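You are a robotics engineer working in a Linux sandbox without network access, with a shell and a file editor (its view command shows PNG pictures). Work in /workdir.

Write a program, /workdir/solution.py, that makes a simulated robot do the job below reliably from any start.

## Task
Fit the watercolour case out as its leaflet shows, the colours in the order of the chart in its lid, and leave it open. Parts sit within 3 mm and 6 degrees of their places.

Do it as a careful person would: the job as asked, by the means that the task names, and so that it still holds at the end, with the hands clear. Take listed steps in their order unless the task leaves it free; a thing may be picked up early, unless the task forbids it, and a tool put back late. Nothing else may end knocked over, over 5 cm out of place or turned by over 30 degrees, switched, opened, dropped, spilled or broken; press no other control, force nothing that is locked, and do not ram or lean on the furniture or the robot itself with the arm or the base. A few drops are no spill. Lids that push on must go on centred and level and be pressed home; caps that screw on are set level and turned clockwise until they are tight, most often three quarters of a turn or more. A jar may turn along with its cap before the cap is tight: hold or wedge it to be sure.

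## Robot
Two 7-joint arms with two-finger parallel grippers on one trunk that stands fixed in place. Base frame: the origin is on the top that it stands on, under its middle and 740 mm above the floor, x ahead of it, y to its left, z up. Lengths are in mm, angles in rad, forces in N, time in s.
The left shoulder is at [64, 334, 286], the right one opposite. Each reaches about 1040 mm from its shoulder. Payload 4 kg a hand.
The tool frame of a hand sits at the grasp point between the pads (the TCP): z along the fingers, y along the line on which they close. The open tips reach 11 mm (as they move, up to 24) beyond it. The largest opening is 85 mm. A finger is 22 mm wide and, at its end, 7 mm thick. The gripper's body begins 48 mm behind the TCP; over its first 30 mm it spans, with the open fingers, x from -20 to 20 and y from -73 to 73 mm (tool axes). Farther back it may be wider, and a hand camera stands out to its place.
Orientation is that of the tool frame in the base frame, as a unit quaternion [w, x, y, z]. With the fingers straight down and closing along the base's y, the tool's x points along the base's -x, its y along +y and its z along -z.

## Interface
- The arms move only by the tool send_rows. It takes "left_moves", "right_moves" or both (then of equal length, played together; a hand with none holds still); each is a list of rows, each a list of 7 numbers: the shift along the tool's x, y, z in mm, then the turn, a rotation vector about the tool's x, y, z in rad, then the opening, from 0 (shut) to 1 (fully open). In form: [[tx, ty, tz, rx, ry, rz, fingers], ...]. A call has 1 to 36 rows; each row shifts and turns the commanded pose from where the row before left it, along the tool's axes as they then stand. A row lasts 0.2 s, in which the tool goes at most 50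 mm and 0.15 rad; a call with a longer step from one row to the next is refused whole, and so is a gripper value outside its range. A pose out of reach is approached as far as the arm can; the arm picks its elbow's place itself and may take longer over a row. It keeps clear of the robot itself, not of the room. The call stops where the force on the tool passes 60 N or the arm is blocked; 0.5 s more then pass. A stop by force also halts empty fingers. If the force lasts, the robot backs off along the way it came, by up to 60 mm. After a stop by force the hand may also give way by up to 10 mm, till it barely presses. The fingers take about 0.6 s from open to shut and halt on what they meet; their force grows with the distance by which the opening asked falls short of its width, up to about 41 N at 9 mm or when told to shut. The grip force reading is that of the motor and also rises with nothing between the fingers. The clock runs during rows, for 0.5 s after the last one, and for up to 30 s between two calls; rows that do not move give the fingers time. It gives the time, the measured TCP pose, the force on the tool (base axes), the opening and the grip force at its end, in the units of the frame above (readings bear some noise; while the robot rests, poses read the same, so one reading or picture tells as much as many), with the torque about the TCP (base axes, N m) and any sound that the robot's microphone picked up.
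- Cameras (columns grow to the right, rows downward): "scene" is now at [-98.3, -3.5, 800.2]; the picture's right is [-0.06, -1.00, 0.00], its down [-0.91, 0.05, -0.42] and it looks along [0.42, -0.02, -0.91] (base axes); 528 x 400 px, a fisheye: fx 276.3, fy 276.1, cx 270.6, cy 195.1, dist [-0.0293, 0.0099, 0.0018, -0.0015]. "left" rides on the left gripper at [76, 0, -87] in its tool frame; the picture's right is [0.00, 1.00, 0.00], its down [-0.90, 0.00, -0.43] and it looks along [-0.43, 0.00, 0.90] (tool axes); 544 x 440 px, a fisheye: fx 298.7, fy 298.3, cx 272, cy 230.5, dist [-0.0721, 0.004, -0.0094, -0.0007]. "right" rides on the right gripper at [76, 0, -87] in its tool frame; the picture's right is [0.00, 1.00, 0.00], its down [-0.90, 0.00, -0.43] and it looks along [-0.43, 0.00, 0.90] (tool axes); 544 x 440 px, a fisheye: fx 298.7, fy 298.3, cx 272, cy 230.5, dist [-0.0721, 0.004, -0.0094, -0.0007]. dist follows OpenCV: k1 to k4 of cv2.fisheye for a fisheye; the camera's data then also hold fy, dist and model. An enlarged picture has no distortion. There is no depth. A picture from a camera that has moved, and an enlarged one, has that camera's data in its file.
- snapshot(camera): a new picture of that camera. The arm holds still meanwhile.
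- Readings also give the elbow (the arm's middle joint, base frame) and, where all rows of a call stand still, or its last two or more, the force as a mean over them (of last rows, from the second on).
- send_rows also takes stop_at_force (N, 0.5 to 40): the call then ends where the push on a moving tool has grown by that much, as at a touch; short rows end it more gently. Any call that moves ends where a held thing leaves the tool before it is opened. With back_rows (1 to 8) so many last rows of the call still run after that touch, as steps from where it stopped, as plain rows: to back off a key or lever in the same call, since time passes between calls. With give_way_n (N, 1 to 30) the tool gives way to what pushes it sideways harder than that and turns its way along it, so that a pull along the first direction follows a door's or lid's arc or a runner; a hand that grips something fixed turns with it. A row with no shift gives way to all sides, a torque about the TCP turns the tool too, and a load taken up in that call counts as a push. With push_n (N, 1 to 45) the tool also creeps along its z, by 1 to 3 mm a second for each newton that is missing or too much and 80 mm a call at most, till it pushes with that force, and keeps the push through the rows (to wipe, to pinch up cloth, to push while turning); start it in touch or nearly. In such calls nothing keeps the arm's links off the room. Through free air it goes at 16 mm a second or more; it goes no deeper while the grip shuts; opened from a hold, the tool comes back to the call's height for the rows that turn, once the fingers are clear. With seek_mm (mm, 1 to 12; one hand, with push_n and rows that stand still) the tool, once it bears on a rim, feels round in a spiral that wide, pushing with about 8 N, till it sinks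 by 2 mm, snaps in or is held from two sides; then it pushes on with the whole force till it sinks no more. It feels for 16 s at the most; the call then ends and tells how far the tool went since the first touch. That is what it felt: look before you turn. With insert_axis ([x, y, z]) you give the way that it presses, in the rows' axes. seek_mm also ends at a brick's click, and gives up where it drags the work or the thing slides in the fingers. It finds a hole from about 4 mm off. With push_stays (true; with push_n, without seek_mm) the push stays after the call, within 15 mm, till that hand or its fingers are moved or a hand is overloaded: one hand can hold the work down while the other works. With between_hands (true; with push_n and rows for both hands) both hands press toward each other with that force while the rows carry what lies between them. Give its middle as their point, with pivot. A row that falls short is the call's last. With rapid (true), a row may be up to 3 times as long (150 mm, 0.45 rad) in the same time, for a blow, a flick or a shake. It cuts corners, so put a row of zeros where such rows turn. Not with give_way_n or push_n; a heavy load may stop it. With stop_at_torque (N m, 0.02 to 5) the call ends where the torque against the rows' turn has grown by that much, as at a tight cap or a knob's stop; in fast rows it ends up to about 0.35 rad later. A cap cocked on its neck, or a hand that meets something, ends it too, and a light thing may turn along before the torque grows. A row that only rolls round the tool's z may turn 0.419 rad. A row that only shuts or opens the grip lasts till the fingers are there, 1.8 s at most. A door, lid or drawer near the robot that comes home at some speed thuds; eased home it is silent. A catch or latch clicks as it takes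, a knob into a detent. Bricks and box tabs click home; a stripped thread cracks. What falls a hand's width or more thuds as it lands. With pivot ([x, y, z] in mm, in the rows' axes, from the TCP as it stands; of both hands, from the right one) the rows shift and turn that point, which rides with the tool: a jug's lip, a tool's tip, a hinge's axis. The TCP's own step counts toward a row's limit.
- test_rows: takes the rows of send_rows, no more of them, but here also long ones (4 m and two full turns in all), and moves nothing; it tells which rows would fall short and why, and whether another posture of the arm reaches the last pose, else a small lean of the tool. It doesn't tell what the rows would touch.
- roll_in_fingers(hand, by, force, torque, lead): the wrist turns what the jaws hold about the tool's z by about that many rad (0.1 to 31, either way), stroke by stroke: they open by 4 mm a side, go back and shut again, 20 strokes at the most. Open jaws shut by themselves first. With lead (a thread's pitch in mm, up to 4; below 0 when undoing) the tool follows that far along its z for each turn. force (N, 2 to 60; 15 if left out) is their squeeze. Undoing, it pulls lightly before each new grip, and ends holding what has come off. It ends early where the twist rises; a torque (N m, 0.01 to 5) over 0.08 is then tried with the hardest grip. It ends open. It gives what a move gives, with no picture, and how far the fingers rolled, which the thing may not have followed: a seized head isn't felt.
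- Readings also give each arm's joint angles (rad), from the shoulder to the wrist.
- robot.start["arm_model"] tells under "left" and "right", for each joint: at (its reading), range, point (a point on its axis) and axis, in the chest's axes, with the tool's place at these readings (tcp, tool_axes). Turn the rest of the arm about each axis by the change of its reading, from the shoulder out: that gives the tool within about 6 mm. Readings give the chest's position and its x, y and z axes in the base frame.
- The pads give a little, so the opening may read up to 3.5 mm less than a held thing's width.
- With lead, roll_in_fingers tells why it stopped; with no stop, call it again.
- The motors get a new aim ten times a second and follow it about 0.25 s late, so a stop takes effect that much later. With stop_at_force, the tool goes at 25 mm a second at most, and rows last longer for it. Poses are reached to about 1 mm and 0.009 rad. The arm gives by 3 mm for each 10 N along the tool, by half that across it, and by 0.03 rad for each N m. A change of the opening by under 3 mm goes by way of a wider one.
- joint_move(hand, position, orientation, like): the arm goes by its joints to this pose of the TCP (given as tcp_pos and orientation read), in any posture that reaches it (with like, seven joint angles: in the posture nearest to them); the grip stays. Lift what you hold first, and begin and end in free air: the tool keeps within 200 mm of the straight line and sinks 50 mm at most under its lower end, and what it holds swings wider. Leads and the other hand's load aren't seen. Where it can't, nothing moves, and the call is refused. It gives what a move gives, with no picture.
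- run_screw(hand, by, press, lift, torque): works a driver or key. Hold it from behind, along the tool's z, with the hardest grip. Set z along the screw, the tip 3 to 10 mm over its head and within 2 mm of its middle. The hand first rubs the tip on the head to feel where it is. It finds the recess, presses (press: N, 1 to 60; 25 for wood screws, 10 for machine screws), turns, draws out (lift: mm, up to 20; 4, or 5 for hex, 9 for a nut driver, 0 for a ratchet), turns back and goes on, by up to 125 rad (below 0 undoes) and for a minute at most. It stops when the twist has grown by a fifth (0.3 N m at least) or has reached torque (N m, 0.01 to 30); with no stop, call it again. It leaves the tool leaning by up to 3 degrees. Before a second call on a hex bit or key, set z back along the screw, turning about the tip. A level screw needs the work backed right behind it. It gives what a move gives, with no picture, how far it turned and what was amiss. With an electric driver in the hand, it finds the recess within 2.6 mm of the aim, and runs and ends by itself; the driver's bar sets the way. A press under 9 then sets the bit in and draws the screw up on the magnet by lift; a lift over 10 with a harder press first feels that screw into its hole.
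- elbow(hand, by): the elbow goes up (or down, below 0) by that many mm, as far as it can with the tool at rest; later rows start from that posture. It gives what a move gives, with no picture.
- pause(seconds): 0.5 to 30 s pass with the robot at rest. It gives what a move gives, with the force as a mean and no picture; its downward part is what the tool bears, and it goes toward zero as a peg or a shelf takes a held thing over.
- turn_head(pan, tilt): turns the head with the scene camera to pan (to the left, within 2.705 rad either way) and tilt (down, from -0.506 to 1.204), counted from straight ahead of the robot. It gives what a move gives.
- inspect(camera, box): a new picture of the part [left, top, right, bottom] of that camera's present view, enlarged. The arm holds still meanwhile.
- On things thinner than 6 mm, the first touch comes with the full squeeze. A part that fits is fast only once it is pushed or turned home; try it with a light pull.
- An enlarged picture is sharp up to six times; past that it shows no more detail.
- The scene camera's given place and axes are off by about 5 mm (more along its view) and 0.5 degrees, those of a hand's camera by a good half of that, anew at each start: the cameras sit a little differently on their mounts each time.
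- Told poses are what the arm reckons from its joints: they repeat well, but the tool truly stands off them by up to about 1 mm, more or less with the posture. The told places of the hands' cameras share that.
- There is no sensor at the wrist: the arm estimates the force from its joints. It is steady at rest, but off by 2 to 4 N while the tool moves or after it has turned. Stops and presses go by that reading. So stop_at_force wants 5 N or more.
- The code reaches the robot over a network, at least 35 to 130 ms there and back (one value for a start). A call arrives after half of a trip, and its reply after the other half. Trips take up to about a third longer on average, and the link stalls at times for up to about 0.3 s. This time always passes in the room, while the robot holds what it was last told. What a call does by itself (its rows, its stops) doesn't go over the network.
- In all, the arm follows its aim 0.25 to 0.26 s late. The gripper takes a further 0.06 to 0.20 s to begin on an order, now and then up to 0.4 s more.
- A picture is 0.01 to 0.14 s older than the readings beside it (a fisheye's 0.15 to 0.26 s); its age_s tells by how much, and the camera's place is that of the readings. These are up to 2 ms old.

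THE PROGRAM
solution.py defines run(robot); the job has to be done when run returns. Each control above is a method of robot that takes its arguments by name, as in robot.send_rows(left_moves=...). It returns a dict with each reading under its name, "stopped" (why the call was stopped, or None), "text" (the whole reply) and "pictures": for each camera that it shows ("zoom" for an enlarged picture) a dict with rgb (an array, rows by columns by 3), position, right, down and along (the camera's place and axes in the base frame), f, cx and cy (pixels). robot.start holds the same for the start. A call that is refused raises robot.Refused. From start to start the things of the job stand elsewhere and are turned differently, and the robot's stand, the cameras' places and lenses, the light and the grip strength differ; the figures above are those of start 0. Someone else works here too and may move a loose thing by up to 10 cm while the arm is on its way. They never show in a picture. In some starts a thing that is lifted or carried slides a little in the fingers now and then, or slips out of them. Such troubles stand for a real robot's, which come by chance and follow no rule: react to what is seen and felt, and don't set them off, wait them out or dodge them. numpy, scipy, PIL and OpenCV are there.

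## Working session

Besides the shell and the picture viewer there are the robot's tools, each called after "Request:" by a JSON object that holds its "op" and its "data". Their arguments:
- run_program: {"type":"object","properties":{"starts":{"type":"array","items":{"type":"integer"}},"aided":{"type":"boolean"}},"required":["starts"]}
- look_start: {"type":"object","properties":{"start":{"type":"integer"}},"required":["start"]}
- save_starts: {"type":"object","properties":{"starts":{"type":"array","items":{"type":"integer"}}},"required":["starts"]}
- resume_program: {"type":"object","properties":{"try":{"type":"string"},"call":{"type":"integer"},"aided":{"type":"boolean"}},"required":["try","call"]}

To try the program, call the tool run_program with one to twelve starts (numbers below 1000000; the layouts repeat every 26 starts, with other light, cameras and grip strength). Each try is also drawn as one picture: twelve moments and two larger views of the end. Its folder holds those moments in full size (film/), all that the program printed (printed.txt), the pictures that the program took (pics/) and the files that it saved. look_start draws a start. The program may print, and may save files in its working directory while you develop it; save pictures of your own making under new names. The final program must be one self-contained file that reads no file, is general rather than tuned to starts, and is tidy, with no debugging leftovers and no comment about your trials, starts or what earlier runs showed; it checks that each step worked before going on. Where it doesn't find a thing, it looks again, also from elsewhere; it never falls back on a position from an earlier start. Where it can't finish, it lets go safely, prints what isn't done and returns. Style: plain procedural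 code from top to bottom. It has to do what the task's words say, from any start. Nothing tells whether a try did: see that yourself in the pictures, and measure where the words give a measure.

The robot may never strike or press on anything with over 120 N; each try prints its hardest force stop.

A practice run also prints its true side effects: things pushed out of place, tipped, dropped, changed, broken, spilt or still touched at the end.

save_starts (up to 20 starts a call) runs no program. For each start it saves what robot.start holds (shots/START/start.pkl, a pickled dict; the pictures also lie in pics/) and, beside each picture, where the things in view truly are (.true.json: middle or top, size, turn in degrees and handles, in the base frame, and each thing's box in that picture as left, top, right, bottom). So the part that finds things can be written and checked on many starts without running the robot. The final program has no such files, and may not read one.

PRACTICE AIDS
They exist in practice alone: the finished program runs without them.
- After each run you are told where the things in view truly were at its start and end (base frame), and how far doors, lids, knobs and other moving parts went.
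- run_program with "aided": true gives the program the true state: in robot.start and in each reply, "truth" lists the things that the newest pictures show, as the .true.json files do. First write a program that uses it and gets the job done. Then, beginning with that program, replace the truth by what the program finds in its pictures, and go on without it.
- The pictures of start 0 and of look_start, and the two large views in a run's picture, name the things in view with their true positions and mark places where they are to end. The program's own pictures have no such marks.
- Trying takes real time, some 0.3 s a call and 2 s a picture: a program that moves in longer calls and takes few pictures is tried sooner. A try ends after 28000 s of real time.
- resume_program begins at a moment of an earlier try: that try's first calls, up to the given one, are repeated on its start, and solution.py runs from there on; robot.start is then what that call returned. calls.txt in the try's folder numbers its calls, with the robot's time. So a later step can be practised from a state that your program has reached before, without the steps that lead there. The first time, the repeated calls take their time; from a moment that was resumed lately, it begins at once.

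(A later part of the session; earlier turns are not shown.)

```bash
cd /workdir/dev; cat p1_geo.py p2_find.py
```

```text
"""Fit out the watercolour case as its leaflet shows, with the right hand and its camera.

The order is the leaflet's: the two pan rails, the row of colours by the hinge, the front row,
the dipper and the mixing well, the brush. The order of the colours is read from the lid's chart.
Poses are 4 x 4 matrices in the base frame; lengths are in mm and angles in rad.
"""
from types import SimpleNamespace

import cv2
import numpy as np
from scipy.ndimage import gaussian_filter, gaussian_filter1d, maximum_filter, maximum_filter1d
from scipy.optimize import linear_sum_assignment
from scipy.spatial.transform import Rotation

# ---------------------------------------------------------------- sizes of the set and the hand
# A thing's frame has z up and its origin in the middle of its top face (the brush: of its axis,
# with x toward the tip). The fingers close along its y.
# The case's x runs from the hinge to its front, its y from the rails to the round pockets.
BOARD_TOP = 9.0
POCKET_DEPTH = 7.0
RAIL_POCKETS = [(-38.5, -29.0), (38.5, -29.0)]
PAN_POCKETS = [-54.0, -18.0, 18.0, 54.0]
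CUP_POCKETS = {"dipper": (-36.7, 80.0), "well": (35.1, 80.0)}
BRUSH_PLACE = (0.0, -29.0, 10.0)
BRUSH_RESTS = (-65.0, 7.0)
PART_KINDS = ("rail", "block", "dipper", "well", "brush")
HALF = {"case": (74.0, 114.0), "rail": (25.0, 75.0), "block": (13.0, 20.0), "dipper": (20.0, 20.0),
        "well": (26.0, 26.0), "brush": (72.0, 6.0)}
HEIGHT = {"case": 13.0, "rail": 11.0, "block": 15.0, "dipper": 26.0, "well": 18.0, "brush": 6.0}
# The turn after which a thing looks the same again; zero for the round ones.
SYMMETRY = {"case": 2 * np.pi, "rail": np.pi, "block": np.pi, "dipper": 0.0, "well": 0.0, "brush": 2 * np.pi}
# The brush's outline: distance from its middle toward the tip, and radius there.
BRUSH_SHAPE = np.array([(-72, 4.3), (-52, 6.0), (45, 6.0), (56, 4.7), (60, 4.6), (72, 0.5)])
# The chart's frame has x up the lid from the hinge and z out of the paper. Its top row is first.
SWATCHES = np.array([(x, y, 0) for x in (99.0, 50.3) for y in (69.5, 23.8, -22.0, -67.7)])
HINGE_X = -74.0
LID_ANGLE = np.radians(105)
CHART_BEHIND_HINGE = 12.0
FULL_OPENING = 85.0
SHOULDER = np.array([60.0, -330.0, 286.0])
WRIST_LENGTH = 310.0
WRIST_FROM_SHOULDER = 247.0
PLAN_HEIGHT = 23.0

# For each kind: the width that is gripped, how far the fingertips go below its origin, and the
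# opening before and after. A rail is held by the two outer walls between its pockets.
GRIPS = {"rail": (80.8, 6.7, 85.0, 85.0), "block": (40.0, 7.2, 50.0, 46.0), "dipper": (40.0, 12.0, 48.0, 45.0),
         "well": (52.0, 9.0, 60.0, 57.0), "brush": (12.0, 4.5, 22.0, 18.0)}

# The close-fitting parts go in tipped, one corner first. For each: that corner of its foot, and
# the tip as a turn about the case's x and y.
LEAD_INS = {"rail": ((25, 75), (-0.035, 0.08)), "dipper": ((20, 0), (0, 0.14)), "well": ((26, 0), (0, 0.12))}

X, Y, Z = np.eye(3)


# ---------------------------------------------------------------- poses
def pose(position=(0, 0, 0), turn=(0, 0, 0)):
    T = np.eye(4)
    T[:3, :3] = Rotation.from_rotvec(turn).as_matrix()
    T[:3, 3] = position
    return T


def flat_pose(x, y, z, yaw=0.0):
    return pose((x, y, z), (0, 0, yaw))


def shifted(T, by):
    return pose(by) @ T


def turned(T, about, turn):
    return pose(about, turn) @ pose(-about) @ T


def between(A, B):
    """B as seen from A."""
    return np.linalg.inv(A) @ B


def six(T):
    return np.r_[T[:3, 3], Rotation.from_matrix(T[:3, :3]).as_rotvec()]


def apply(T, points):
    return np.asarray(points, float) @ T[:3, :3].T + T[:3, 3]


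def yaw_of(T):
    return np.arctan2(T[1, 0] - T[0, 1] * np.sign(T[2, 2]), T[0, 0] + T[1, 1] * np.sign(T[2, 2]))


def tilt_of(T):
    return np.arccos(min(1.0, abs(T[2, 2])))


def levelled(T):
    return flat_pose(*T[:3, 3], yaw_of(T))


def wrapped(angle, period=2 * np.pi):
    return (angle + period / 2) % period - period / 2


FINGERS_DOWN = pose(turn=(np.pi, 0, 0))
NOMINAL_MOUNT = pose((76.5, 0, -86), (0, -0.445, 0)) @ pose(turn=(0, 0, np.pi / 2))


def tip_reach(width):
    """How far the fingertips reach beyond the TCP at this opening."""
    return np.sqrt(57.15 ** 2 - (width / 2 - 5.4) ** 2) - 32.5


# ---------------------------------------------------------------- cameras
# A view is a picture's dict with two more entries: "pose" (right, down, along) and "hidden",
# the boxes (pose, half sizes) that may stand between the camera and what it looks at.
def project(view, points):
    x, y, z = apply(np.linalg.inv(view["pose"]), np.atleast_2d(points)).T
    if view.get("dist") is None:
        scale = 1 / np.maximum(z, 1.0)
    else:
        radius = np.hypot(x, y) + 1e-9
        angle = np.arctan2(radius, z)
        scale = angle * (1 + sum(k * angle ** (2 * i + 2) for i, k in enumerate(view["dist"]))) / radius
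    return np.stack([view["cx"] + view["f"] * x * scale,
                     view["cy"] + view.get("fy", view["f"]) * y * scale], 1)


def in_sight(view, points, margin=6):
    uv = project(view, points)
    rows, columns = view["rgb"].shape[:2]
    seen = (uv > margin).all(1) & (uv < [columns - margin, rows - margin]).all(1)
    for box, half in view["hidden"]:
        to_box = np.linalg.inv(box)
        eye = apply(to_box, view["pose"][:3, 3])
        ray = apply(to_box, np.atleast_2d(points)) - eye + 1e-9
        ends = np.stack([(-half - eye) / ray, (half - eye) / ray])
        enter, leave = ends.min(0).max(1), ends.max(0).min(1)
        seen &= ~((enter < leave) & (enter < 1) & (leave > 0))
    return seen


def sample(image, uv):
    uv = uv.astype(np.float32)
    return cv2.remap(image, uv[..., 0], uv[..., 1], cv2.INTER_LINEAR, borderMode=cv2.BORDER_REPLICATE)


def colours_at(view, points):
    return sample(view["rgb"].astype(np.float32), project(view, points)[None])[0]


def hand_boxes(tool, width):
    tip = tip_reach(width)
    boxes = [((0, 0, -75), (21, 75, 29))]
    for side in (-1, 1):
        boxes.append(((0, side * (width / 2 + 3.3), tip - 18), (11.5, 4.2, 18.5)))
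        boxes.append(((0, side * (width / 2 + 10), tip - 22), (8, 4.5, 17)))
        boxes.append(((0, side * (width / 2 + 16), tip - 52), (20, 17, 14)))
    return [(tool @ pose(middle), np.array(half, float)) for middle, half in boxes]


def part_box(kind, T, grow=1.0):
    top = HEIGHT[kind] if kind == "brush" else 0.0
    return (T @ pose((0, 0, (top - HEIGHT[kind]) / 2)),
            np.array([*HALF[kind], (top + HEIGHT[kind]) / 2]) + grow)


def behind(view, boxes):
    return {**view, "hidden": view["hidden"] + list(boxes)}


# ---------------------------------------------------------------- edge models
# A model is an array of marks, short pieces of edge. A mark holds four vectors: its middle, half
# its length, the way to its whiter side (zero if unknown) and the normal of the face that must be
# turned to the camera for it to show.
def line(a, b, facing, whiter=(0, 0, 0), step=6.0):
    a, b = np.array(a, float), np.array(b, float)
    count = max(1, round(np.linalg.norm(b - a) / step))
    return [[a + (b - a) * (i + 0.5) / count, (b - a) / count / 2, whiter, facing] for i in range(count)]


def facing_of(edge, outward):
    return {"top": Z, "foot": outward, "floor": -outward}[edge]


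def rectangle(middle, half_x, half_y, edge, whiter_outside=0, step=6.0):
    marks = []
    for out, far, along, length in ((X, half_x, Y, half_y), (Y, half_y, X, half_x)):
        for outward in (out, -out):
            centre, arm = np.array(middle) + outward * far, along * (length - 2.0)
            marks += line(centre - arm, centre + arm, facing_of(edge, outward), outward * whiter_outside, step)
    return marks


def circle(middle, radius, edge, whiter_outside=0):
    marks = []
    for angle in np.linspace(0, 2 * np.pi, 32, endpoint=False):
        outward = np.array([np.cos(angle), np.sin(angle), 0])
        marks.append([np.array(middle) + outward * radius, np.cross(Z, outward) * 1.7,
                      outward * whiter_outside, facing_of(edge, outward)])
    return marks


def case_marks(empty):
    """The case's edges, with the floors of the pockets that are named in empty."""
    marks = [m for m in rectangle((0, 0, 0), 74, 114, "top", step=8) if m[0][0] > -73]
    marks += [m for m in rectangle((0, 0, -11.7), 74, 114, "foot", step=16) if m[0][0] > -73]
    for name, (x, y) in enumerate(RAIL_POCKETS):
        marks += rectangle((x, y, 0), 25.65, 75.6, "top")
        if name in empty:
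            marks += rectangle((x, y, -6.7), 25.65, 75.6, "floor", step=9)
    for name, (x, y) in CUP_POCKETS.items():
        marks += circle((x, y, 0), HALF[name][0] + 0.6, "top")
        if name in empty:
            marks += circle((x, y, -6.4), HALF[name][0] + 0.6, "floor")
    return np.array(marks, float)


def rail_marks(free_standing):
    marks = rectangle((0, 0, 0), 24.94, 74.7, "top")
    if free_standing:
        marks += rectangle((0, 0, -9.75), 24.94, 74.7, "foot", 1)
    for y in PAN_POCKETS:
        marks += rectangle((0, y, 0), 20.35, 13.45, "top", step=8)
        marks += rectangle((0, y, -7), 20.35, 13.45, "floor", step=12)
    return np.array(marks, float)


def block_marks():
    return np.array(rectangle((0, 0, 0), 13, 20, "top", -1, 4) + rectangle((0, 0, -0.3), 11.75, 18.7, "top", 1, 4)
                    + rectangle((0, 0, -13.4), 13, 20, "foot", step=6), float)


def cup_marks(kind):
    radius = HALF[kind][0]
    return np.array(circle((0, 0, -0.4), radius - 0.1, "top") + circle((0, 0, 0), radius - 1.9, "top")
                    + circle((0, 0, 0.5 - HEIGHT[kind]), radius, "foot"), float)


def brush_marks(T, view):
    """The outline of the round brush as this view sees it."""
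    eye = apply(np.linalg.inv(T), view["pose"][:3, 3]) * (Y + Z)
    far = np.linalg.norm(eye)
    up, across = eye / far, np.cross(X, eye / far)
    marks = []
    for side in (-1, 1):
        outline = [X * s + r * (up * r / far + side * across) for s, r in BRUSH_SHAPE]
        for a, b in zip(outline, outline[1:]):
            marks += line(a, b, up, step=5)
    for (s, r), whiter in zip(BRUSH_SHAPE[[0, 2, 3]], (0 * X, X, -X)):
        arc = [X * s + r * (up * np.cos(a) + across * np.sin(a)) for a in np.linspace(-1.1, 1.1, 6)]
        for a, b in zip(arc, arc[1:]):
            marks += line(a, b, up, whiter)
    return np.array(marks, float)


def marks_at(T, marks):
    return marks @ T[:3, :3].T + np.outer([1, 0, 0, 0], T[:3, 3])


def chart_marks():
    return np.array([m for middle in SWATCHES for m in rectangle(middle, 16.5, 20.4, "top", 1, 8)], float)


def finger_marks(width):
    """The finger pads in the tool's frame: the light strip on their side, and their outline."""
    tip = tip_reach(width)
    top = tip - 37.5
    marks = []
    for side in (-1, 1):
        face, inner, outer = (side * (width / 2 + y) for y in (0.0, 1.6, 6.6))
        marks += line((11, inner, top + 2), (11, inner, tip - 6), X, side * Y, 4)
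        marks += line((11, outer, top + 2), (11, outer, tip - 6), X, step=4)
        marks += line((11, inner + side * 0.5, top), (11, outer - side * 0.5, top), X, step=1.3)
        marks += line((10.2, inner, tip - 2.3), (10.2, outer - side * 0.7, tip - 2.3), X, Z, 1.1)
        marks += line((-11, face, top + 2), (-11, face, tip - 7), X, -side * Y, 4)
        marks += line((-5, face, tip), (5, face, tip), X, -side * Y, 3)
    return np.array(marks, float)


# ---------------------------------------------------------------- fitting a model to pictures
def edge_profiles(view, marks, T, reach):
    """For each mark in sight: the strength of the picture's edges along the line across it."""
    middle = apply(T, marks[:, 0])
    half, whiter, facing = (marks[:, i] @ T[:3, :3].T for i in (1, 2, 3))
    to_eye = view["pose"][:3, 3] - middle
    far = np.linalg.norm(to_eye, axis=1)
    keep = ((to_eye * facing).sum(1) > 0.12 * far) & in_sight(view, middle - half) & in_sight(view, middle + half)
    if keep.sum() < 4:
        return None
    middle, half, whiter = middle[keep], half[keep], whiter[keep]
    uv = project(view, middle)
    along = project(view, middle + half) - uv
    across = along[:, ::-1] * [-1, 1] / np.linalg.norm(along, axis=1)[:, None]
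    sign = np.sign(((project(view, middle + 0.1 * whiter) - uv) * across).sum(1))[:, None]
    px_per_mm = view["f"] / np.median((middle - view["pose"][:3, 3]) @ view["pose"][:3, 2])
    count = int(2 * reach * px_per_mm) + 8
    offsets = np.arange(-count, count + 1) / 2
    grid = (uv[:, None, None] + along[:, None, None] * np.linspace(-1, 1, 9)[None, :, None, None]
            + across[:, None, None] * offsets[None, None, :, None])
    strips = np.sqrt(sample(view["rgb"].astype(np.float32), grid.reshape(-1, len(offsets), 2)) + 8)
    strips = strips.reshape(len(uv), 9, -1, 3).mean(1)
    either = np.linalg.norm(gaussian_filter1d(strips, 1.8, axis=1, order=1), axis=2) / np.sqrt(3)
    signed = np.maximum(gaussian_filter1d(strips.min(2), 1.8, axis=1, order=1) * sign, 0)
    moved = [project(view, apply(T @ pose(d[:3], d[3:]), marks[keep, 0]))
             for d in np.diag([0.01] * 3 + [1e-4] * 3)]
    slopes = np.stack([((m - uv) * across).sum(1) for m in moved], 1) / ([0.01] * 3 + [1e-4] * 3)
    return SimpleNamespace(strength=2 * np.where(sign != 0, signed, either), offsets=offsets / px_per_mm,
                           slopes=slopes / px_per_mm, pixel=1 / px_per_mm)


def search(views, models, T, span):
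    """The pose within span (six half ranges in T's own axes) at which most marks lie on edges."""
    lever = np.abs(models[0][:, 0]).max()
    scale = np.array([1, 1, 1, lever, lever, lever])
    extent = np.array(span) * scale
    step = 0.5
    while np.prod(2 * np.ceil(extent / step) + 1) > 30000:
        step *= 1.15
    axes = [np.arange(-np.ceil(e / step), np.ceil(e / step) + 1) * step for e in extent]
    trials = np.stack(np.meshgrid(*axes, indexing="ij"), -1).reshape(-1, 6) / scale
    scores = np.zeros(len(trials), np.float32)
    for view, marks in zip(views, models):
        edges = edge_profiles(view, marks, T, np.linalg.norm(extent) + 2 * step)
        if edges is None:
            continue
        spacing = edges.pixel / 2
        worth = edges.strength ** 2 / (edges.strength ** 2 + 0.15 ** 2)
        worth = maximum_filter1d(worth, 2 * int(0.5 * step / spacing) + 1, axis=1).astype(np.float32)
        for row, slope in zip(worth, edges.slopes):
            index = np.rint((trials @ slope - edges.offsets[0]) / spacing).astype(int)
            scores += row[np.clip(index, 0, len(row) - 1)]
    best = trials[np.argmax(scores * (1 - 0.02 * ((trials * scale / (extent + step)) ** 2).sum(1)))]
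    return T @ pose(best[:3], best[3:]), step


def refine(views, models, T, expected, sigma):
    """Draws the marks onto the nearest edges. Gives the pose and the share of marks on an edge."""
    share = 0.0
    for width in (1.0, 0.6, 0.4, 0.4):
        slopes, gaps, weights, pixel = [], [], [], 0.0
        for view, marks in zip(views, models):
            edges = edge_profiles(view, marks, T, 2.5)
            if edges is None:
                continue
            s, pixel = edges.strength, max(pixel, edges.pixel)
            peaks = (s[:, 1:-1] > s[:, :-2]) & (s[:, 1:-1] >= s[:, 2:])
            near = np.exp(-0.5 * (edges.offsets[1:-1] / max(width, pixel)) ** 2)
            at, rows = 1 + np.argmax(peaks * s[:, 1:-1] * near, axis=1), np.arange(len(s))
            a, b, c = s[rows, at - 1], s[rows, at], s[rows, at + 1]
            gaps.append(edges.offsets[at] + edges.pixel / 4 * np.clip((a - c) / (a - 2 * b + c - 1e-9), -1, 1))
            weights.append(b ** 2 / (b ** 2 + 0.12 ** 2))
            slopes.append(edges.slopes)
        if not gaps:
            return T, 0.0
        J, gap, weight = np.concatenate(slopes), np.concatenate(gaps), np.concatenate(weights)
        prior, pull, change = np.diag(0.3 ** 2 / np.square(sigma)), six(between(T, expected)), np.zeros(6)
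        for _ in range(6):
            w = weight / (1 + ((gap - J @ change) / (0.5 * max(width, pixel))) ** 2)
            change = np.linalg.solve(J.T @ (J * w[:, None]) + prior, J.T @ (w * gap) + prior @ pull)
        T = T @ pose(change[:3], change[3:])
        share = np.sum(weight * (np.abs(gap - J @ change) < max(0.35, 0.8 * pixel))) / max(len(gap), 16)
    return T, share


def fit(views, models, expected, span, sigma):
    """The pose near the expected one at which the models (one for each view) match the views."""
    T, step = search(views, models, expected, span)
    if step > 0.6:
        lever = np.abs(models[0][:, 0]).max()
        fine = np.array([1, 1, 1, 1 / lever, 1 / lever, 1 / lever]) * 1.3 * step
        T, step = search(views, models, T, np.minimum(fine, span))
    return max((refine(views, models, start, expected, sigma) for start in (expected, T)), key=lambda r: r[1])


# ---------------------------------------------------------------- finding things from above
def marks_of(kind, T, view):
    """The edges of a thing that stands free."""
    if kind == "case":
        return case_marks([0, 1, "dipper", "well"])
    if kind == "rail":
        return rail_marks(True)
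    if kind == "block":
        return block_marks()
    return brush_marks(T, view) if kind == "brush" else cup_marks(kind)


def looks_like(kind, colours, spread, usual):
    """Whether these colours, in a picture of this usual brightness, can be the middle of the kind."""
    red, green, blue = np.moveaxis(colours, -1, 0) + 3
    brightness = colours.mean(-1) / usual
    saturation = np.ptp(colours, axis=-1) / (colours.max(-1) + 3)
    return {"case": brightness > 0,
            "rail": (saturation < 0.3) & (brightness < 1.05),
            "block": (saturation > 0.24) & (spread < 0.045),
            "dipper": (blue < 0.45 * red) & (blue < 0.62 * green) & (green > 0.45 * red) & (green < red),
            "well": (saturation < 0.25) & (brightness > 0.95),
            "brush": (green < 0.78 * red) & (blue > 0.88 * green) & (blue < red)}[kind]


def plan_of(view, balance=1.0):
    """The view as a plan in cells of 2 mm: colours, and how plain an edge faces each of twelve ways."""
    eye, axis = view["pose"][:3, 3], view["pose"][:3, 2]
    steps = np.arange(-260.0, 260.0)
    grid = eye + axis * (PLAN_HEIGHT - eye[2]) / axis[2] + steps[:, None, None] * X + steps[None, :, None] * Y
    colours = sample(view["rgb"].astype(np.float32), project(view, grid.reshape(-1, 3)).reshape(520, 520, 2))
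    colours *= np.float32(balance)
    seen = in_sight(view, grid[::2, ::2].reshape(-1, 3)).reshape(260, 260)
    gx, gy = (gaussian_filter(np.sqrt(colours + 8), (1.1, 1.1, 0), order) for order in ((1, 0, 0), (0, 1, 0)))
    xx, xy, yy = (gx * gx).mean(2), (gx * gy).mean(2), (gy * gy).mean(2)
    across = [np.sqrt(np.abs(xx * np.cos(a) ** 2 + xy * np.sin(2 * a) + yy * np.sin(a) ** 2))
              for a in np.arange(12) * np.pi / 12]
    plain = [np.maximum(across[i] - across[i - 6], 0) for i in range(12)]
    edges = np.array([maximum_filter(p / (p + 0.2), 3)[::2, ::2] * seen for p in plain], np.float32)
    colours = gaussian_filter(colours, (1.5, 1.5, 0))[::2, ::2]
    mean = cv2.blur(colours, (7, 7))
    spread = np.sqrt(np.abs(cv2.blur(colours ** 2, (7, 7)) - mean ** 2).sum(2)) / (np.linalg.norm(mean, axis=2) + 30)
    return SimpleNamespace(edges=edges, colours=cv2.blur(colours, (3, 3)), spread=spread, seen=seen, eye=eye,
                           usual=np.median(colours[seen].mean(1)), corner=grid[0, 0, :2])


def outline_matches(plan, kind):
    """The places at which the kind's outline lies on the plan's edges, around a colour that suits it."""
    marks = marks_of(kind, np.eye(4), {"pose": pose((0, 0, 1000))})
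    marks = marks[marks[:, 3, 2] > 0.5]
    marks = marks[::max(1, len(marks) // 70)]
    height = PLAN_HEIGHT if kind == "brush" else BOARD_TOP + HEIGHT[kind]
    scale = (plan.eye[2] - PLAN_HEIGHT) / (plan.eye[2] - height)
    lever = np.linalg.norm(marks[:, 0], axis=1).max()
    pad, size = int(lever * scale / 2) + 2, len(plan.seen)
    edges = np.pad(plan.edges, ((0, 0), (pad, pad), (pad, pad)))
    best, best_yaw = np.zeros((2, size, size), np.float32)
    for yaw in np.arange(0, max(SYMMETRY[kind], 1e-3), 2.5 / lever):
        offsets = np.rint(apply(flat_pose(0, 0, 0, yaw), marks[:, 0])[:, :2] * scale / 2).astype(int) + pad
        facing = np.rint((np.arctan2(marks[:, 1, 1], marks[:, 1, 0]) + yaw) * 12 / np.pi + 6).astype(int) % 12
        score = sum(edges[k, i:i + size, j:j + size] for (i, j), k in zip(offsets, facing)) / len(marks)
        best_yaw[score > best] = yaw
        best = np.maximum(best, score)
    best *= plan.seen & looks_like(kind, plan.colours, plan.spread, plan.usual)
    return [SimpleNamespace(kind=kind, score=best[i, j], colour=plan.colours[i, j], pose=flat_pose(
        *(plan.eye[:2] + (plan.corner + [2 * i, 2 * j] - plan.eye[:2]) / scale), height, best_yaw[i, j]))
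        for i, j in np.argwhere((best == maximum_filter(best, 11)) & (best > 0.45))]


def gap_to(kind, T, points):
    """How far these points are from the thing, seen from above; below zero inside it."""
    local = np.abs(apply(np.linalg.inv(levelled(T)), np.atleast_2d(points))[:, :2])
    if not SYMMETRY[kind]:
        return np.linalg.norm(local, axis=1) - HALF[kind][0]
    beyond = local - HALF[kind]
    return np.linalg.norm(np.maximum(beyond, 0), axis=1) + np.minimum(beyond.max(1), 0)


def case_in(views):
    """The case's pose in these views from above, or None."""
    matches = [(m.score, i, m.pose) for i, view in enumerate(views) for m in outline_matches(plan_of(view), "case")]
    if not matches:
        return None
    _, index, rough = max(matches, key=lambda m: m[0])
    case, share = fit([views[index]], [case_marks([])], rough, (4, 4, 2, 0, 0, 0.04), (3, 3, 1, 0.002, 0.002, 0.1))
    return levelled(case) if share > 0.55 else None


def things_in(views, balance):
    """The parts that these views from above show, the surest first."""
    plans = [plan_of(view, balance) for view in views]
    matches = [m for plan in plans for kind in PART_KINDS for m in outline_matches(plan, kind) if m.score > 0.56]
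    things = []
    for match in sorted(matches, key=lambda m: -m.score):
        rivals = [t for t in things if t.kind == match.kind or {t.kind, match.kind} <= {"block", "dipper", "well"}]
        body = apply(match.pose, np.linspace(-0.6, 0.6, 9)[:, None] * [*HALF[match.kind], 0])
        if all(gap_to(t.kind, t.pose, body).min() > 0 for t in rivals):
            things.append(match)
    return things


# ---------------------------------------------------------------- the chart
def chart_pose(case):
    return case @ pose((HINGE_X, 0, 0), (0, -LID_ANGLE, 0)) @ pose((0, 0, CHART_BEHIND_HINGE), (np.pi, 0, 0))


def lid_box(case):
    return chart_pose(case) @ pose((74, 0, 3)), np.array([76.0, 115.0, 10.0])


def read_chart(view, case):
    """The colours of the eight swatches and of the paper; None unless the chart shows plainly."""
    chart, share = fit([view], [chart_marks()], chart_pose(case), (6, 6, 0, 0, 0.12, 0), (3, 3, 3, 0.01, 0.1, 0.01))
    if share < 0.6 or not in_sight(view, apply(chart, SWATCHES)).all():
        return None
    patch = np.array([(x, y, 0) for x in np.linspace(-10, 10, 5) for y in np.linspace(-14, 14, 5)])
    swatches = [np.median(colours_at(view, apply(chart, middle + patch)), axis=0) for middle in SWATCHES]
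    paper = np.median(colours_at(view, apply(chart, [(x, y, 0) for x in (23, 76) for y in (-84, -78, 53)])), axis=0)
    return np.array(swatches), paper


def colour_gaps(these, those):
    """How unlike each of these colours is each of those. Shade and sheen count for little."""
    def tone(colours):
        red, green, blue = np.atleast_2d(colours).T
        chroma = (red - (green + blue) / 2) + 1j * (green - blue) * np.sqrt(3) / 2
        return np.angle(chroma), np.log(np.abs(chroma) + 1)
    (hue_a, depth_a), (hue_b, depth_b) = tone(these), tone(those)
    return np.hypot(wrapped(hue_a[:, None] - hue_b) / 0.2, (depth_a[:, None] - depth_b) / 0.4)
```

```bash
cd /workdir/dev; cat p3_arm.py p4_job.py; cat build.sh tail_log.py
```

```text
# ---------------------------------------------------------------- the arm
def read_pose(reading, hand="right"):
    w, x, y, z = reading[hand + "_orientation"]
    return pose(reading[hand + "_tcp_pos"], Rotation.from_quat([x, y, z, w]).as_rotvec())


def tool_pose(arm):
    return read_pose(arm.reading)


def width_of(arm):
    return arm.reading["right_width"]


def hand_pose(position, yaw=0.0, lean=0.0):
    """Fingers down, the camera on the side that yaw points to, the wrist leaning that way too."""
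    return flat_pose(*position, yaw) @ FINGERS_DOWN @ pose(turn=(0, -lean, 0))


def camera_side(tool):
    return np.arctan2(tool[1, 0], tool[0, 0])


def rows_between(A, B, opening, pace):
    shift, turn = B[:3, 3] - A[:3, 3], six(between(A, B))[3:]
    count = int(max(1, np.ceil(np.linalg.norm(shift) / pace), np.ceil(np.linalg.norm(turn) / 0.14)))
    axes = [(A @ pose(turn=turn * i / count))[:3, :3] for i in range(count)]
    return [[float(v) for v in (*(R.T @ shift / count), *(turn / count), opening)] for R in axes]


def move(arm, goals, width=None, pace=40.0, rest=1, **options):
    """Takes the tool through these poses. Gives why it stopped short, or None."""
    if width is not None:
        arm.opening = float(np.clip(width / FULL_OPENING, 0, 1))
    rows = [row for A, B in zip([tool_pose(arm)] + goals, goals) for row in rows_between(A, B, arm.opening, pace)]
    rows += [[0, 0, 0, 0, 0, 0, arm.opening]] * rest
    stopped = None
    while rows and not stopped:
        arm.reading = arm.robot.send_rows(right_moves=rows[:36], **options)
        rows, stopped = rows[36:], arm.reading["stopped"]
    return stopped


def height_of(arm):
    return arm.reading["right_tcp_pos"][2]


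def rise(arm, height):
    """Goes straight up to this height of the TCP."""
    if height > height_of(arm):
        move(arm, [shifted(tool_pose(arm), Z * (height - height_of(arm)))], pace=12.0)


def lower(arm, height, pace):
    """Goes straight down to this height of the TCP, or to a touch. Gives the height that it reached."""
    stopped = move(arm, [shifted(tool_pose(arm), Z * (height - height_of(arm)))], pace=pace, stop_at_force=8.0)
    reached = height_of(arm)
    if not stopped and reached > height + 1.2:
        move(arm, [shifted(tool_pose(arm), Z * (reached - height))], rest=0)
    return reached


def settle(arm, goal, point):
    """Nudges the tool, whose joints stick a little, until this point of it is as at the goal."""
    for _ in range(5):
        tool = tool_pose(arm)
        shift = (apply(goal, point) - apply(tool, point)) * (X + Y)
        roll = six(between(tool, goal))[5]
        if np.abs(shift).max() < 0.35 and abs(roll) < 0.0045:
            return
        shift *= np.abs(shift) >= 0.25
        roll *= abs(roll) >= 0.0045
        move(arm, [shifted(tool, 0.7 * np.clip(shift, -1.5, 1.5)) @ pose(turn=0.7 * roll * Z)], rest=0)


def travel(arm, case, goal, width=None):
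    """Goes to the goal without sinking below either end, keeping in front of the lid."""
    def in_front(T):
        return shifted(T, case[:3, 0] * max(0.0, 10 - between(case, T)[0, 3]))
    here = tool_pose(arm)
    start, end = in_front(here), in_front(goal)
    turn = camera_side(end) - camera_side(start)
    halfway = pose(turn=Z * turn / 2) @ start
    halfway[:3, 3] = (start[:3, 3] + end[:3, 3]) / 2
    near = np.linalg.norm(goal[:2, 3] - here[:2, 3]) < 45 and abs(turn) < 0.3
    return move(arm, [goal] if near else [start, halfway, end, goal], width)


def as_view(arm, picture):
    tool = tool_pose(arm)
    return {**picture, "pose": tool @ arm.mount, "tool": tool, "hidden": hand_boxes(tool, width_of(arm))}


def close_view(arm, points):
    """An enlarged picture that takes in these points."""
    lens = as_view(arm, arm.robot.start["pictures"]["right"])
    rows, columns = lens["rgb"].shape[:2]
    uv = project(lens, points)
    middle = (uv.min(0) + uv.max(0)) / 2
    half = np.clip(np.ptp(uv, axis=0).max() / 2, 46, 150)
    middle = np.clip(middle, half, np.array([columns, rows]) - half)
    box = [int(v) for v in (*(middle - half), *(middle + half))]
    return as_view(arm, arm.robot.inspect(camera="right", box=box)["pictures"]["zoom"])


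def around(T, half_x, half_y):
    return apply(T, [(half_x, 0, 0), (-half_x, 0, 0), (0, half_y, 0), (0, -half_y, 0)])


def clear_left_hand(robot):
    here = read_pose(robot.start, "left")
    above = shifted(here, Z * max(0.0, 330 - here[2, 3]))
    aside = shifted(above, [450 - here[0, 3], max(0.0, 300 - here[1, 3]), 0])
    robot.send_rows(left_moves=(rows_between(here, above, 1.0, 40) + rows_between(above, aside, 1.0, 40))[:36])


def face_the_robot(arm, goal):
    """Brings the hand to the goal, rolling the wrist through the middle of its range."""
    here = tool_pose(arm)
    position = np.array([*here[:2, 3], max(here[2, 3], 300.0)])
    yaw = camera_side(here)
    yaw = yaw - 2 * np.pi * np.round((yaw - arm.reading["right_joint angles"][6]) / (2 * np.pi))
    halfway = hand_pose((position + [*goal[:2, 3], position[2]]) / 2, yaw / 2)
    move(arm, [hand_pose(position, yaw), halfway, goal], width=FULL_OPENING)


def calibrate_camera(arm):
    """Finds how the camera truly sits, from the finger pads in its picture."""
    tool, width = tool_pose(arm), width_of(arm)
    view = close_view(arm, apply(tool, [(0, y, z) for y in (-58, 58) for z in (-30, 15)]))
    view = {**view, "pose": NOMINAL_MOUNT, "hidden": []}
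    T, share = fit([view], [finger_marks(width)], np.eye(4), (9, 9, 9, 0, 0, 0), (4, 4, 4, 0.005, 0.005, 0.005))
    if share > 0.6:
        arm.mount = np.linalg.inv(T) @ NOMINAL_MOUNT
    return share > 0.6


# ---------------------------------------------------------------- the steps of the leaflet
def leaflet_steps():
    """Each step has its part's place in the case's frame, and where the part was last seen."""
    def step(name, kind, place, **more):
        return SimpleNamespace(name=name, kind=kind, place=place, seen=None, done=False, **more)
    rails = [step(name, "rail", flat_pose(*xy, HEIGHT["rail"] - POCKET_DEPTH))
             for name, xy in zip(("the rail by the hinge", "the front rail"), RAIL_POCKETS)]
    blocks = [step(f"colour {4 * row + i + 1} of the chart", "block",
                   rail.place @ flat_pose(0, y, HEIGHT["block"] - POCKET_DEPTH, np.pi / 2), rail=rail, swatch=4 * row + i)
              for row, rail in enumerate(rails) for i, y in enumerate(PAN_POCKETS)]
    cups = [step("the " + kind, kind, flat_pose(*CUP_POCKETS[kind], HEIGHT[kind] - POCKET_DEPTH, yaw))
            for kind, yaw in (("dipper", 0.0), ("well", np.pi / 2))]
    return rails + blocks + cups + [step("the brush", "brush", flat_pose(*BRUSH_PLACE, np.pi / 2))]


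def views_from_above(arm, job, attempt):
    """Three views side by side over the work; each attempt takes them from somewhere else."""
    middle = np.array([SHOULDER[0] + 270, SHOULDER[1] + 25]) if job.case is None else job.case[:2, 3] + [15, 0]
    middle += [(0, 0), (70, -70), (30, 70), (140, 0)][attempt % 4]
    views = []
    for side in (-190, 0, 190):
        spot = hand_pose((middle[0], middle[1] + side, 240))
        if job.case is None:
            move(arm, [spot], FULL_OPENING)
        else:
            travel(arm, job.case, spot, FULL_OPENING)
        views.append(close_view(arm, around(flat_pose(middle[0] + 15, middle[1] + side, PLAN_HEIGHT), 170, 150)))
    return views


def look_at_chart(arm, job):
    for distance, height, lean in ((95, 260, 0.55), (130, 230, 0.7), (70, 280, 0.45)):
        travel(arm, job.case, hand_pose(apply(job.case, (distance, 0, 0)) * (X + Y) + height * Z, yaw_of(job.case), lean))
        chart = read_chart(close_view(arm, apply(chart_pose(job.case), [(x, y, 0) for x in (0, 150) for y in (-120, 120)])), job.case)
        if chart is not None:
            return chart
    return None


def survey(arm, job, attempt):
    """Finds the case, reads the chart if that is still to do, and finds the part for each open step."""
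    views = views_from_above(arm, job, attempt)
    case = case_in(views)
    if case is None:
        return
    job.case = case if job.case is None else shifted(case, Z * (job.case[2, 3] - case[2, 3]))
    if job.swatches is None:
        chart = look_at_chart(arm, job)
        if chart is None:
            return
        job.balance = chart[1].mean() / chart[1]
        job.swatches, job.paper = chart[0] * job.balance, chart[1].mean()
    placed = [(step.kind, job.case @ step.place) for step in job.steps if step.done]
    things = [t for t in things_in([behind(view, [lid_box(case)]) for view in views], job.balance)
              if all(kind != t.kind or gap_to(kind, T, t.pose[:3, 3])[0] > -8 for kind, T in placed)]
    for kind in PART_KINDS:
        steps = [step for step in job.steps if step.kind == kind and not step.done]
        found = [t for t in things if t.kind == kind]
        cost = np.zeros((len(steps), len(found))) + [15 * (0.85 - t.score) for t in found]
        if kind == "block" and cost.size:
            cost += colour_gaps(job.swatches[[step.swatch for step in steps]], [t.colour for t in found])
        for step in steps:
            step.seen = None
        for i, j in zip(*linear_sum_assignment(np.minimum(cost, 5.0))):
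            steps[i].seen = found[j].pose if cost[i, j] < 5.0 else None


# ---------------------------------------------------------------- picking a part up
def room_at_lid(case, tool, width):
    lid, half = lid_box(case)
    boxes = hand_boxes(tool, width) + [(tool @ pose((0, 0, -150)), np.array([40, 40, 50])),
                                       (tool @ pose((70, 0, -95)), np.array([28, 25, 22]))]
    grid = np.stack(np.meshgrid(*[np.linspace(-1, 1, 7)] * 3), -1).reshape(-1, 3)
    points = np.concatenate([apply(between(lid, box), grid * size) for box, size in boxes])
    return (np.abs(points) - half).max(1).min()


def room_to_fold(tool):
    return np.linalg.norm(apply(tool, -WRIST_LENGTH * Z) - SHOULDER) - WRIST_FROM_SHOULDER


def tool_for(step, part, held):
    """The tool's pose that has the part here, tipped a little where the arm can't fold far enough."""
    foot = apply(part, -HEIGHT[step.kind] * Z)
    tools = [turned(part @ np.linalg.inv(held), foot, tip * Y) for tip in np.linspace(0, 0.07, 15)]
    return next((tool for tool in tools if room_to_fold(tool) >= 0), tools[-1])


def room_for_fingers(job, step, tool):
    width = GRIPS[step.kind][2]
    tips = apply(tool, [(x, side * (width / 2 + y), tip_reach(width))
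                        for x in (-11, 0, 11) for side in (-1, 1) for y in (0, 6.6)])
    others = [("case", job.case)] + [(s.kind, job.case @ s.place if s.done else s.seen)
                                     for s in job.steps if s is not step and (s.done or s.seen is not None)]
    return min([gap_to(kind, T, tips).min() for kind, T in others if T[2, 3] > tips[:, 2].min() - 1], default=50)


def choose_grip(job, step):
    """The part's pose and the tool's pose in it that leave the most room, here and in the case."""
    width, depth, opening, _ = GRIPS[step.kind]
    target = job.case @ step.place
    turns = np.arange(0, 2 * np.pi, np.pi if SYMMETRY[step.kind] else np.pi / 12)
    options = []
    leans = (0.0,) if step.kind == "block" else (0.0, 0.07, 0.1, 0.15, 0.25, -0.07, -0.2)
    for turn, lean in ((turn, lean) for turn in turns for lean in leans):
        own, hands = (0.0, turn) if step.kind == "brush" else (turn, 0.0)
        part = step.seen @ pose(turn=own * Z)
        grip = hand_pose((0, 0, 6 * abs(lean) - depth), hands, lean) @ pose(-Z * tip_reach(width))
        tools = part @ grip, target @ grip
        worth = (min(room_for_fingers(job, step, tools[0]), 4)
                 + min(*(room_at_lid(job.case, tool, opening) for tool in tools), 8)
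                 + 2 * min(*(room_to_fold(tool) for tool in tools), 0) - 30 * max(abs(camera_side(tools[0])) - 2.6, 0)
                 - 0.3 * abs(camera_side(tools[0]) - camera_side(tools[1])) - 5 * abs(lean)
                 + 0.5 * np.sin(camera_side(tools[1])))
        options.append((worth, part, grip))
    return max(options, key=lambda option: option[0])[1:]


def has_its_colour(job, step, view, T):
    """Whether this block's paint, measured against its white rim, is most like its own swatch."""
    paint = apply(T, [(x, y, 0) for x in np.linspace(-8, 8, 5) for y in np.linspace(-15, 15, 7)])
    rim = apply(T, np.array(rectangle((0, 0, 0), 12.4, 19.4, "top", step=3))[:, 0])
    white = np.percentile(colours_at(view, rim).mean(1), 70)
    colour = np.median(colours_at(view, paint), axis=0) * job.balance * job.paper / white
    gaps = colour_gaps(colour, job.swatches)[0]
    return gaps[step.swatch] < gaps.min() + 1.0


def sight_part(arm, job, step, rough):
    """The pose of a part that was seen about here, from close by; None if it isn't there."""
    half_x, half_y = HALF[step.kind]
    view = close_view(arm, around(rough, half_x + 16, half_y + 16))
    turn = 4 / max(half_x, half_y) if SYMMETRY[step.kind] else 0.0
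    T, share = fit([view], [marks_of(step.kind, rough, view)], rough, (7, 7, 3, 0, 0, turn),
                   (5, 5, 1.5, 0.004, 0.004, max(turn, 1e-3)))
    if share < 0.6 or (step.kind == "block" and not has_its_colour(job, step, view, T)):
        return None
    return T


def carrying_height(job, kind, tool, part):
    """This pose of the tool, raised so that the part's underside clears all that is in the case."""
    return shifted(tool, Z * max(10.0, job.case[2, 3] + 26 + HEIGHT[kind] - part[2, 3]))


def holds(arm, step):
    return -4.5 < width_of(arm) - GRIPS[step.kind][0] < 1.5


def pick(arm, job, step):
    """Lifts the step's part. Gives its pose in the tool's frame, or None with an empty hand."""
    width, depth, opening, _ = GRIPS[step.kind]
    rough, grip = choose_grip(job, step)
    travel(arm, job.case, carrying_height(job, step.kind, rough @ grip, rough), opening)
    part = sight_part(arm, job, step, rough)
    if part is None:
        return None
    step.seen, tool = part, part @ grip
    above, near = carrying_height(job, step.kind, tool, part), shifted(tool, Z * (depth + 7))
    move(arm, [above, near], pace=15.0)
    settle(arm, near, Z * tip_reach(width))
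    if lower(arm, tool[2, 3], 4.0) < tool[2, 3] + 2:
        move(arm, [], max(width - 10, 0))
        held = between(tool_pose(arm), part)
        if holds(arm, step):
            rise(arm, above[2, 3])
        if holds(arm, step):
            return held
    move(arm, [], opening)
    rise(arm, above[2, 3])
    return None


# ---------------------------------------------------------------- setting a part in its place
def view_of_place(arm, job, step):
    return close_view(arm, around(job.case @ step.place, 80, 80))


def sight_place(job, step, view):
    """The pose in which this view shows the step's place; None if the case isn't where it was."""
    done = [s for s in job.steps if s.done and s is not step]
    rails = [s for s in done if s.kind == "rail"]
    posts = [(job.case @ pose((0, y, 6)), np.array([11.0, 5.0, 6.5])) for y in BRUSH_RESTS]
    view = behind(view, posts + [part_box(s.kind, job.case @ s.place) for s in done if s.kind != "rail"])
    empty = [name for name, s in zip((0, 1, "dipper", "well"), [s for s in job.steps if s.kind in ("rail", "dipper", "well")])
             if not s.done]
    views = [behind(view, [part_box("rail", job.case @ s.place, 0.2) for s in rails])] + [view] * len(rails)
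    models = [case_marks(empty)] + [marks_at(s.place, rail_marks(False)) for s in rails]
    height = 1.0 if step.kind == "rail" else 0.0
    case, share = fit(views, models, job.case, (5, 5, 1.5 * height, 0, 0, 0.02), (3, 3, height + 0.01, 0.003, 0.003, 0.02))
    if share < 0.5:
        return None
    job.case = flat_pose(*(case @ step.place)[:3, 3], yaw_of(case)) @ pose(-step.place[:3, 3])
    if step.kind != "block":
        return job.case @ step.place
    rail, _ = fit([view], [rail_marks(False)], job.case @ step.rail.place, (0.5, 0.5, 0, 0, 0, 0),
                  (0.5, 0.5, 0.1, 0.002, 0.002, 0.005))
    return levelled(rail @ between(step.rail.place, step.place))


def sight_held(step, view, held):
    """The part's pose in the tool's frame as this view shows it; None if it doesn't show."""
    expected = view["tool"] @ held
    marks = marks_of(step.kind, expected, view)
    part, share = fit([view], [marks], expected, (5, 1, 4, 0, 0.2, 0),
                      (2, 0.5, 1, 0.01, 0.03, 0.03 if SYMMETRY[step.kind] else 1e-3))
    return between(view["tool"], part) if share > 0.55 else None


def let_go(arm, job, step):
    """Opens the fingers and raises them clear of all that is in the case."""
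    opening = GRIPS[step.kind][3]
    move(arm, [], opening)
    rise(arm, max(height_of(arm) + 12, job.case[2, 3] + 36 + tip_reach(opening)))


def put_back(arm, job, step, held):
    """Sets the held part down where it was picked up."""
    tool = step.seen @ np.linalg.inv(held)
    travel(arm, job.case, carrying_height(job, step.kind, tool, step.seen))
    lower(arm, tool[2, 3] - 3, 3.0)
    let_go(arm, job, step)


def lower_in(arm, job, step, target, seat, above):
    """Lowers the held part into its pocket. A tipped part's corner is slid up to the pocket's walls,
    which then guide it as it comes level. Gives whether the part got down."""
    corner, tip = LEAD_INS.get(step.kind, ((0, 0), (0, 0)))
    outward, tip = job.case[:3, :2] @ np.sign(corner), job.case[:3, :2] @ tip
    corner = apply(target, -HEIGHT[step.kind] * Z) + job.case[:3, :2] @ corner

    def stage(slide, height, turn):
        return shifted(turned(seat, corner, turn), slide * outward + height * Z)
    at_rim = stage(-1.4, POCKET_DEPTH + 2.5, tip)
    move(arm, [shifted(at_rim, Z * (above[2, 3] - seat[2, 3] - POCKET_DEPTH))], pace=15.0)
    if lower(arm, at_rim[2, 3], 5.0) > at_rim[2, 3] + 1.8:
        return False
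    settle(arm, at_rim, apply(np.linalg.inv(seat), corner))
    if tip.any():
        move(arm, [stage(-1.4, 4.8, tip), stage(1.2, 4.8, tip), stage(1.2, 4.5, tip * Y), stage(1.0, 4.0, 0 * Z)],
             pace=1.5, rest=0)
    return lower(arm, seat[2, 3] - 1.5, 1.5) < seat[2, 3] + 4.5 and holds(arm, step)


def set_in(arm, job, step, held):
    """Carries the held part to its place and lowers it in. Ends with an empty hand."""
    target = job.case @ step.place
    travel(arm, job.case, carrying_height(job, step.kind, tool_for(step, target, held), target))
    for _ in range(4):
        if not holds(arm, step):
            return False
        view = view_of_place(arm, job, step)
        now_held = sight_held(step, view, held)
        if now_held is None:
            break
        held = now_held
        target = sight_place(job, step, behind(view, [part_box(step.kind, view["tool"] @ held)]))
        if target is None:
            break
        seat = tool_for(step, target, held)
        above = carrying_height(job, step.kind, seat, target)
        if lower_in(arm, job, step, target, seat, above):
            let_go(arm, job, step)
            return True
        move(arm, [shifted(tool_pose(arm), Z * (above[2, 3] - height_of(arm))), above], pace=12.0)
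    if holds(arm, step):
        put_back(arm, job, step, held)
    return False


def sits_in_place(arm, job, step):
    """Looks from just above the step's place whether its part lies there, level and fully down."""
    view = view_of_place(arm, job, step)
    target = sight_place(job, step, behind(view, [part_box(step.kind, job.case @ step.place)]))
    if target is None:
        return False
    marks = marks_of(step.kind, target, view)
    marks = marks[marks[:, 3, 2] > 0.1] if step.kind != "rail" else rail_marks(False)
    part, share = fit([view], [marks], target, (3, 3, 3, 0, 0, 0), (2, 2, 2, 0.03, 0.03, 0.05 if SYMMETRY[step.kind] else 1e-3))
    off = six(between(target, part))
    return share > 0.55 and np.abs(off[:3]).max() < 2.5 and np.abs(off[3:]).max() < 0.08


def run(robot):
    arm = SimpleNamespace(robot=robot, reading=robot.start, opening=1.0, mount=NOMINAL_MOUNT)
    job = SimpleNamespace(steps=leaflet_steps(), case=None, swatches=None)
    clear_left_hand(robot)
    face_the_robot(arm, hand_pose((SHOULDER[0] + 270, SHOULDER[1] - 165, 240)))
    calibrate_camera(arm)
    for step in job.steps:
        for attempt in range(5):
            if step.seen is None:
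                survey(arm, job, attempt // 2)
            held = pick(arm, job, step) if step.seen is not None else None
            if held is not None and set_in(arm, job, step, held):
                step.done = sits_in_place(arm, job, step)
            if step.done:
                break
            step.seen = None
        if not step.done:
            break
    travel(arm, job.case, hand_pose((330, -330, 240)), FULL_OPENING)
    print("Not done:", [step.name for step in job.steps if not step.done])
#!/bin/sh
# build.sh [dev]: writes /workdir/solution.py from the parts (dev: with the logging tail)
cd /workdir/dev && cat p[0-9]_*.py > ../solution.py
[ "$1" = dev ] && cat tail_log.py >> ../solution.py
python3 -m py_compile ../solution.py && wc -l ../solution.py; rm -rf ../__pycache__


# ---- dev logging
import pickle, time, sys, traceback
np.set_printoptions(suppress=True, linewidth=200, precision=2)
_LOG = []
_out = open('trace.txt', 'w')
def _say(*a):
    print(*a, file=_out, flush=True)
def _wrap(name, show):
    f = globals()[name]
    def g(*a, **k):
        r = f(*a, **k)
        try: show(r, *a, **k)
        except Exception: _say(traceback.format_exc())
        return r
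    globals()[name] = g
def _s6(T): 
    return None if T is None else np.r_[T[:3, 3], six(levelled(T))[5] * 57.3, tilt_of(T) * 57.3].round(2)
def _fit(r, views, models, expected, span, sigma):
    who = sys._getframe(2).f_code.co_name
    _LOG.append(dict(who=who, views=views, models=models, expected=expected, span=span, sigma=sigma, T=r[0], share=r[1]))
    d = six(between(expected, r[0])); d[3:] *= 57.3
    _say(f'   fit#{len(_LOG) - 1} {who} share {r[1]:.2f} d', d)
_wrap('fit', _fit)
_calls = [0]
def _move(r, arm, goals, width=None, pace=40.0, rest=1, **o):
    t = arm.reading.get('text', '')
    snd = [l for l in t.splitlines() if 'sound' in l.lower() or 'heard' in l.lower()]
    if r or o or snd or not goals:
        _say('   move', sys._getframe(2).f_code.co_name, 't', arm.reading['clock'], 'stopped', r and r[:70], 'guard' if o else '', 'tcp', np.array(arm.reading['right_tcp_pos']), 'F', np.array(arm.reading['right_force']), 'w', width_of(arm), snd)
_wrap('move', _move)
_wrap('settle', lambda r, arm, goal, point: _say('   settle', apply(goal, point) - apply(tool_pose(arm), point), round(six(between(tool_pose(arm), goal))[5], 4), 'F', np.array(arm.reading['right_force'])))
_wrap('survey', lambda r, arm, job, n: _say('SURVEY', n, _s6(job.case), [None if s.seen is None else s.seen[:3, 3].round().astype(int).tolist() for s in job.steps if not s.done]))
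_wrap('views_from_above', lambda r, *a: _LOG.append(dict(who='above', views=r)))
_wrap('choose_grip', lambda r, job, step: _say(step.name, 'grip yaw', round(camera_side(r[0] @ r[1]) * 57.3), 'lean', round(-np.arcsin(r[1][2, 0]), 2)))
_wrap('sight_part', lambda r, *a: _say('  part', _s6(r)))
_wrap('sight_place', lambda r, *a: _say('  place', _s6(r)))
_wrap('pick', lambda r, arm, job, step: r is None and print('pick failed', step.name, arm.reading['clock']))
_wrap('set_in', lambda r, arm, job, step, held: (_say('  set_in', r), r or print('set_in failed', step.name, arm.reading['clock'])))
_wrap('sits_in_place', lambda r, arm, job, step: (_say('  sits', r), r or print('check failed', step.name, arm.reading['clock'])))
_wrap('lower_in', lambda r, arm, job, step, *a: r or (_say('   FEEL not down'), print('not down', step.name, arm.reading['clock'])))
_wrap('lower', lambda r, arm, h, pace: _say('   lowered to', round(h, 1), 'short by', round(r - h, 1)))
_run = run
def run(robot):
    try:
        _run(robot)
    finally:
        pickle.dump(_LOG, open('log.pkl', 'wb'))
```

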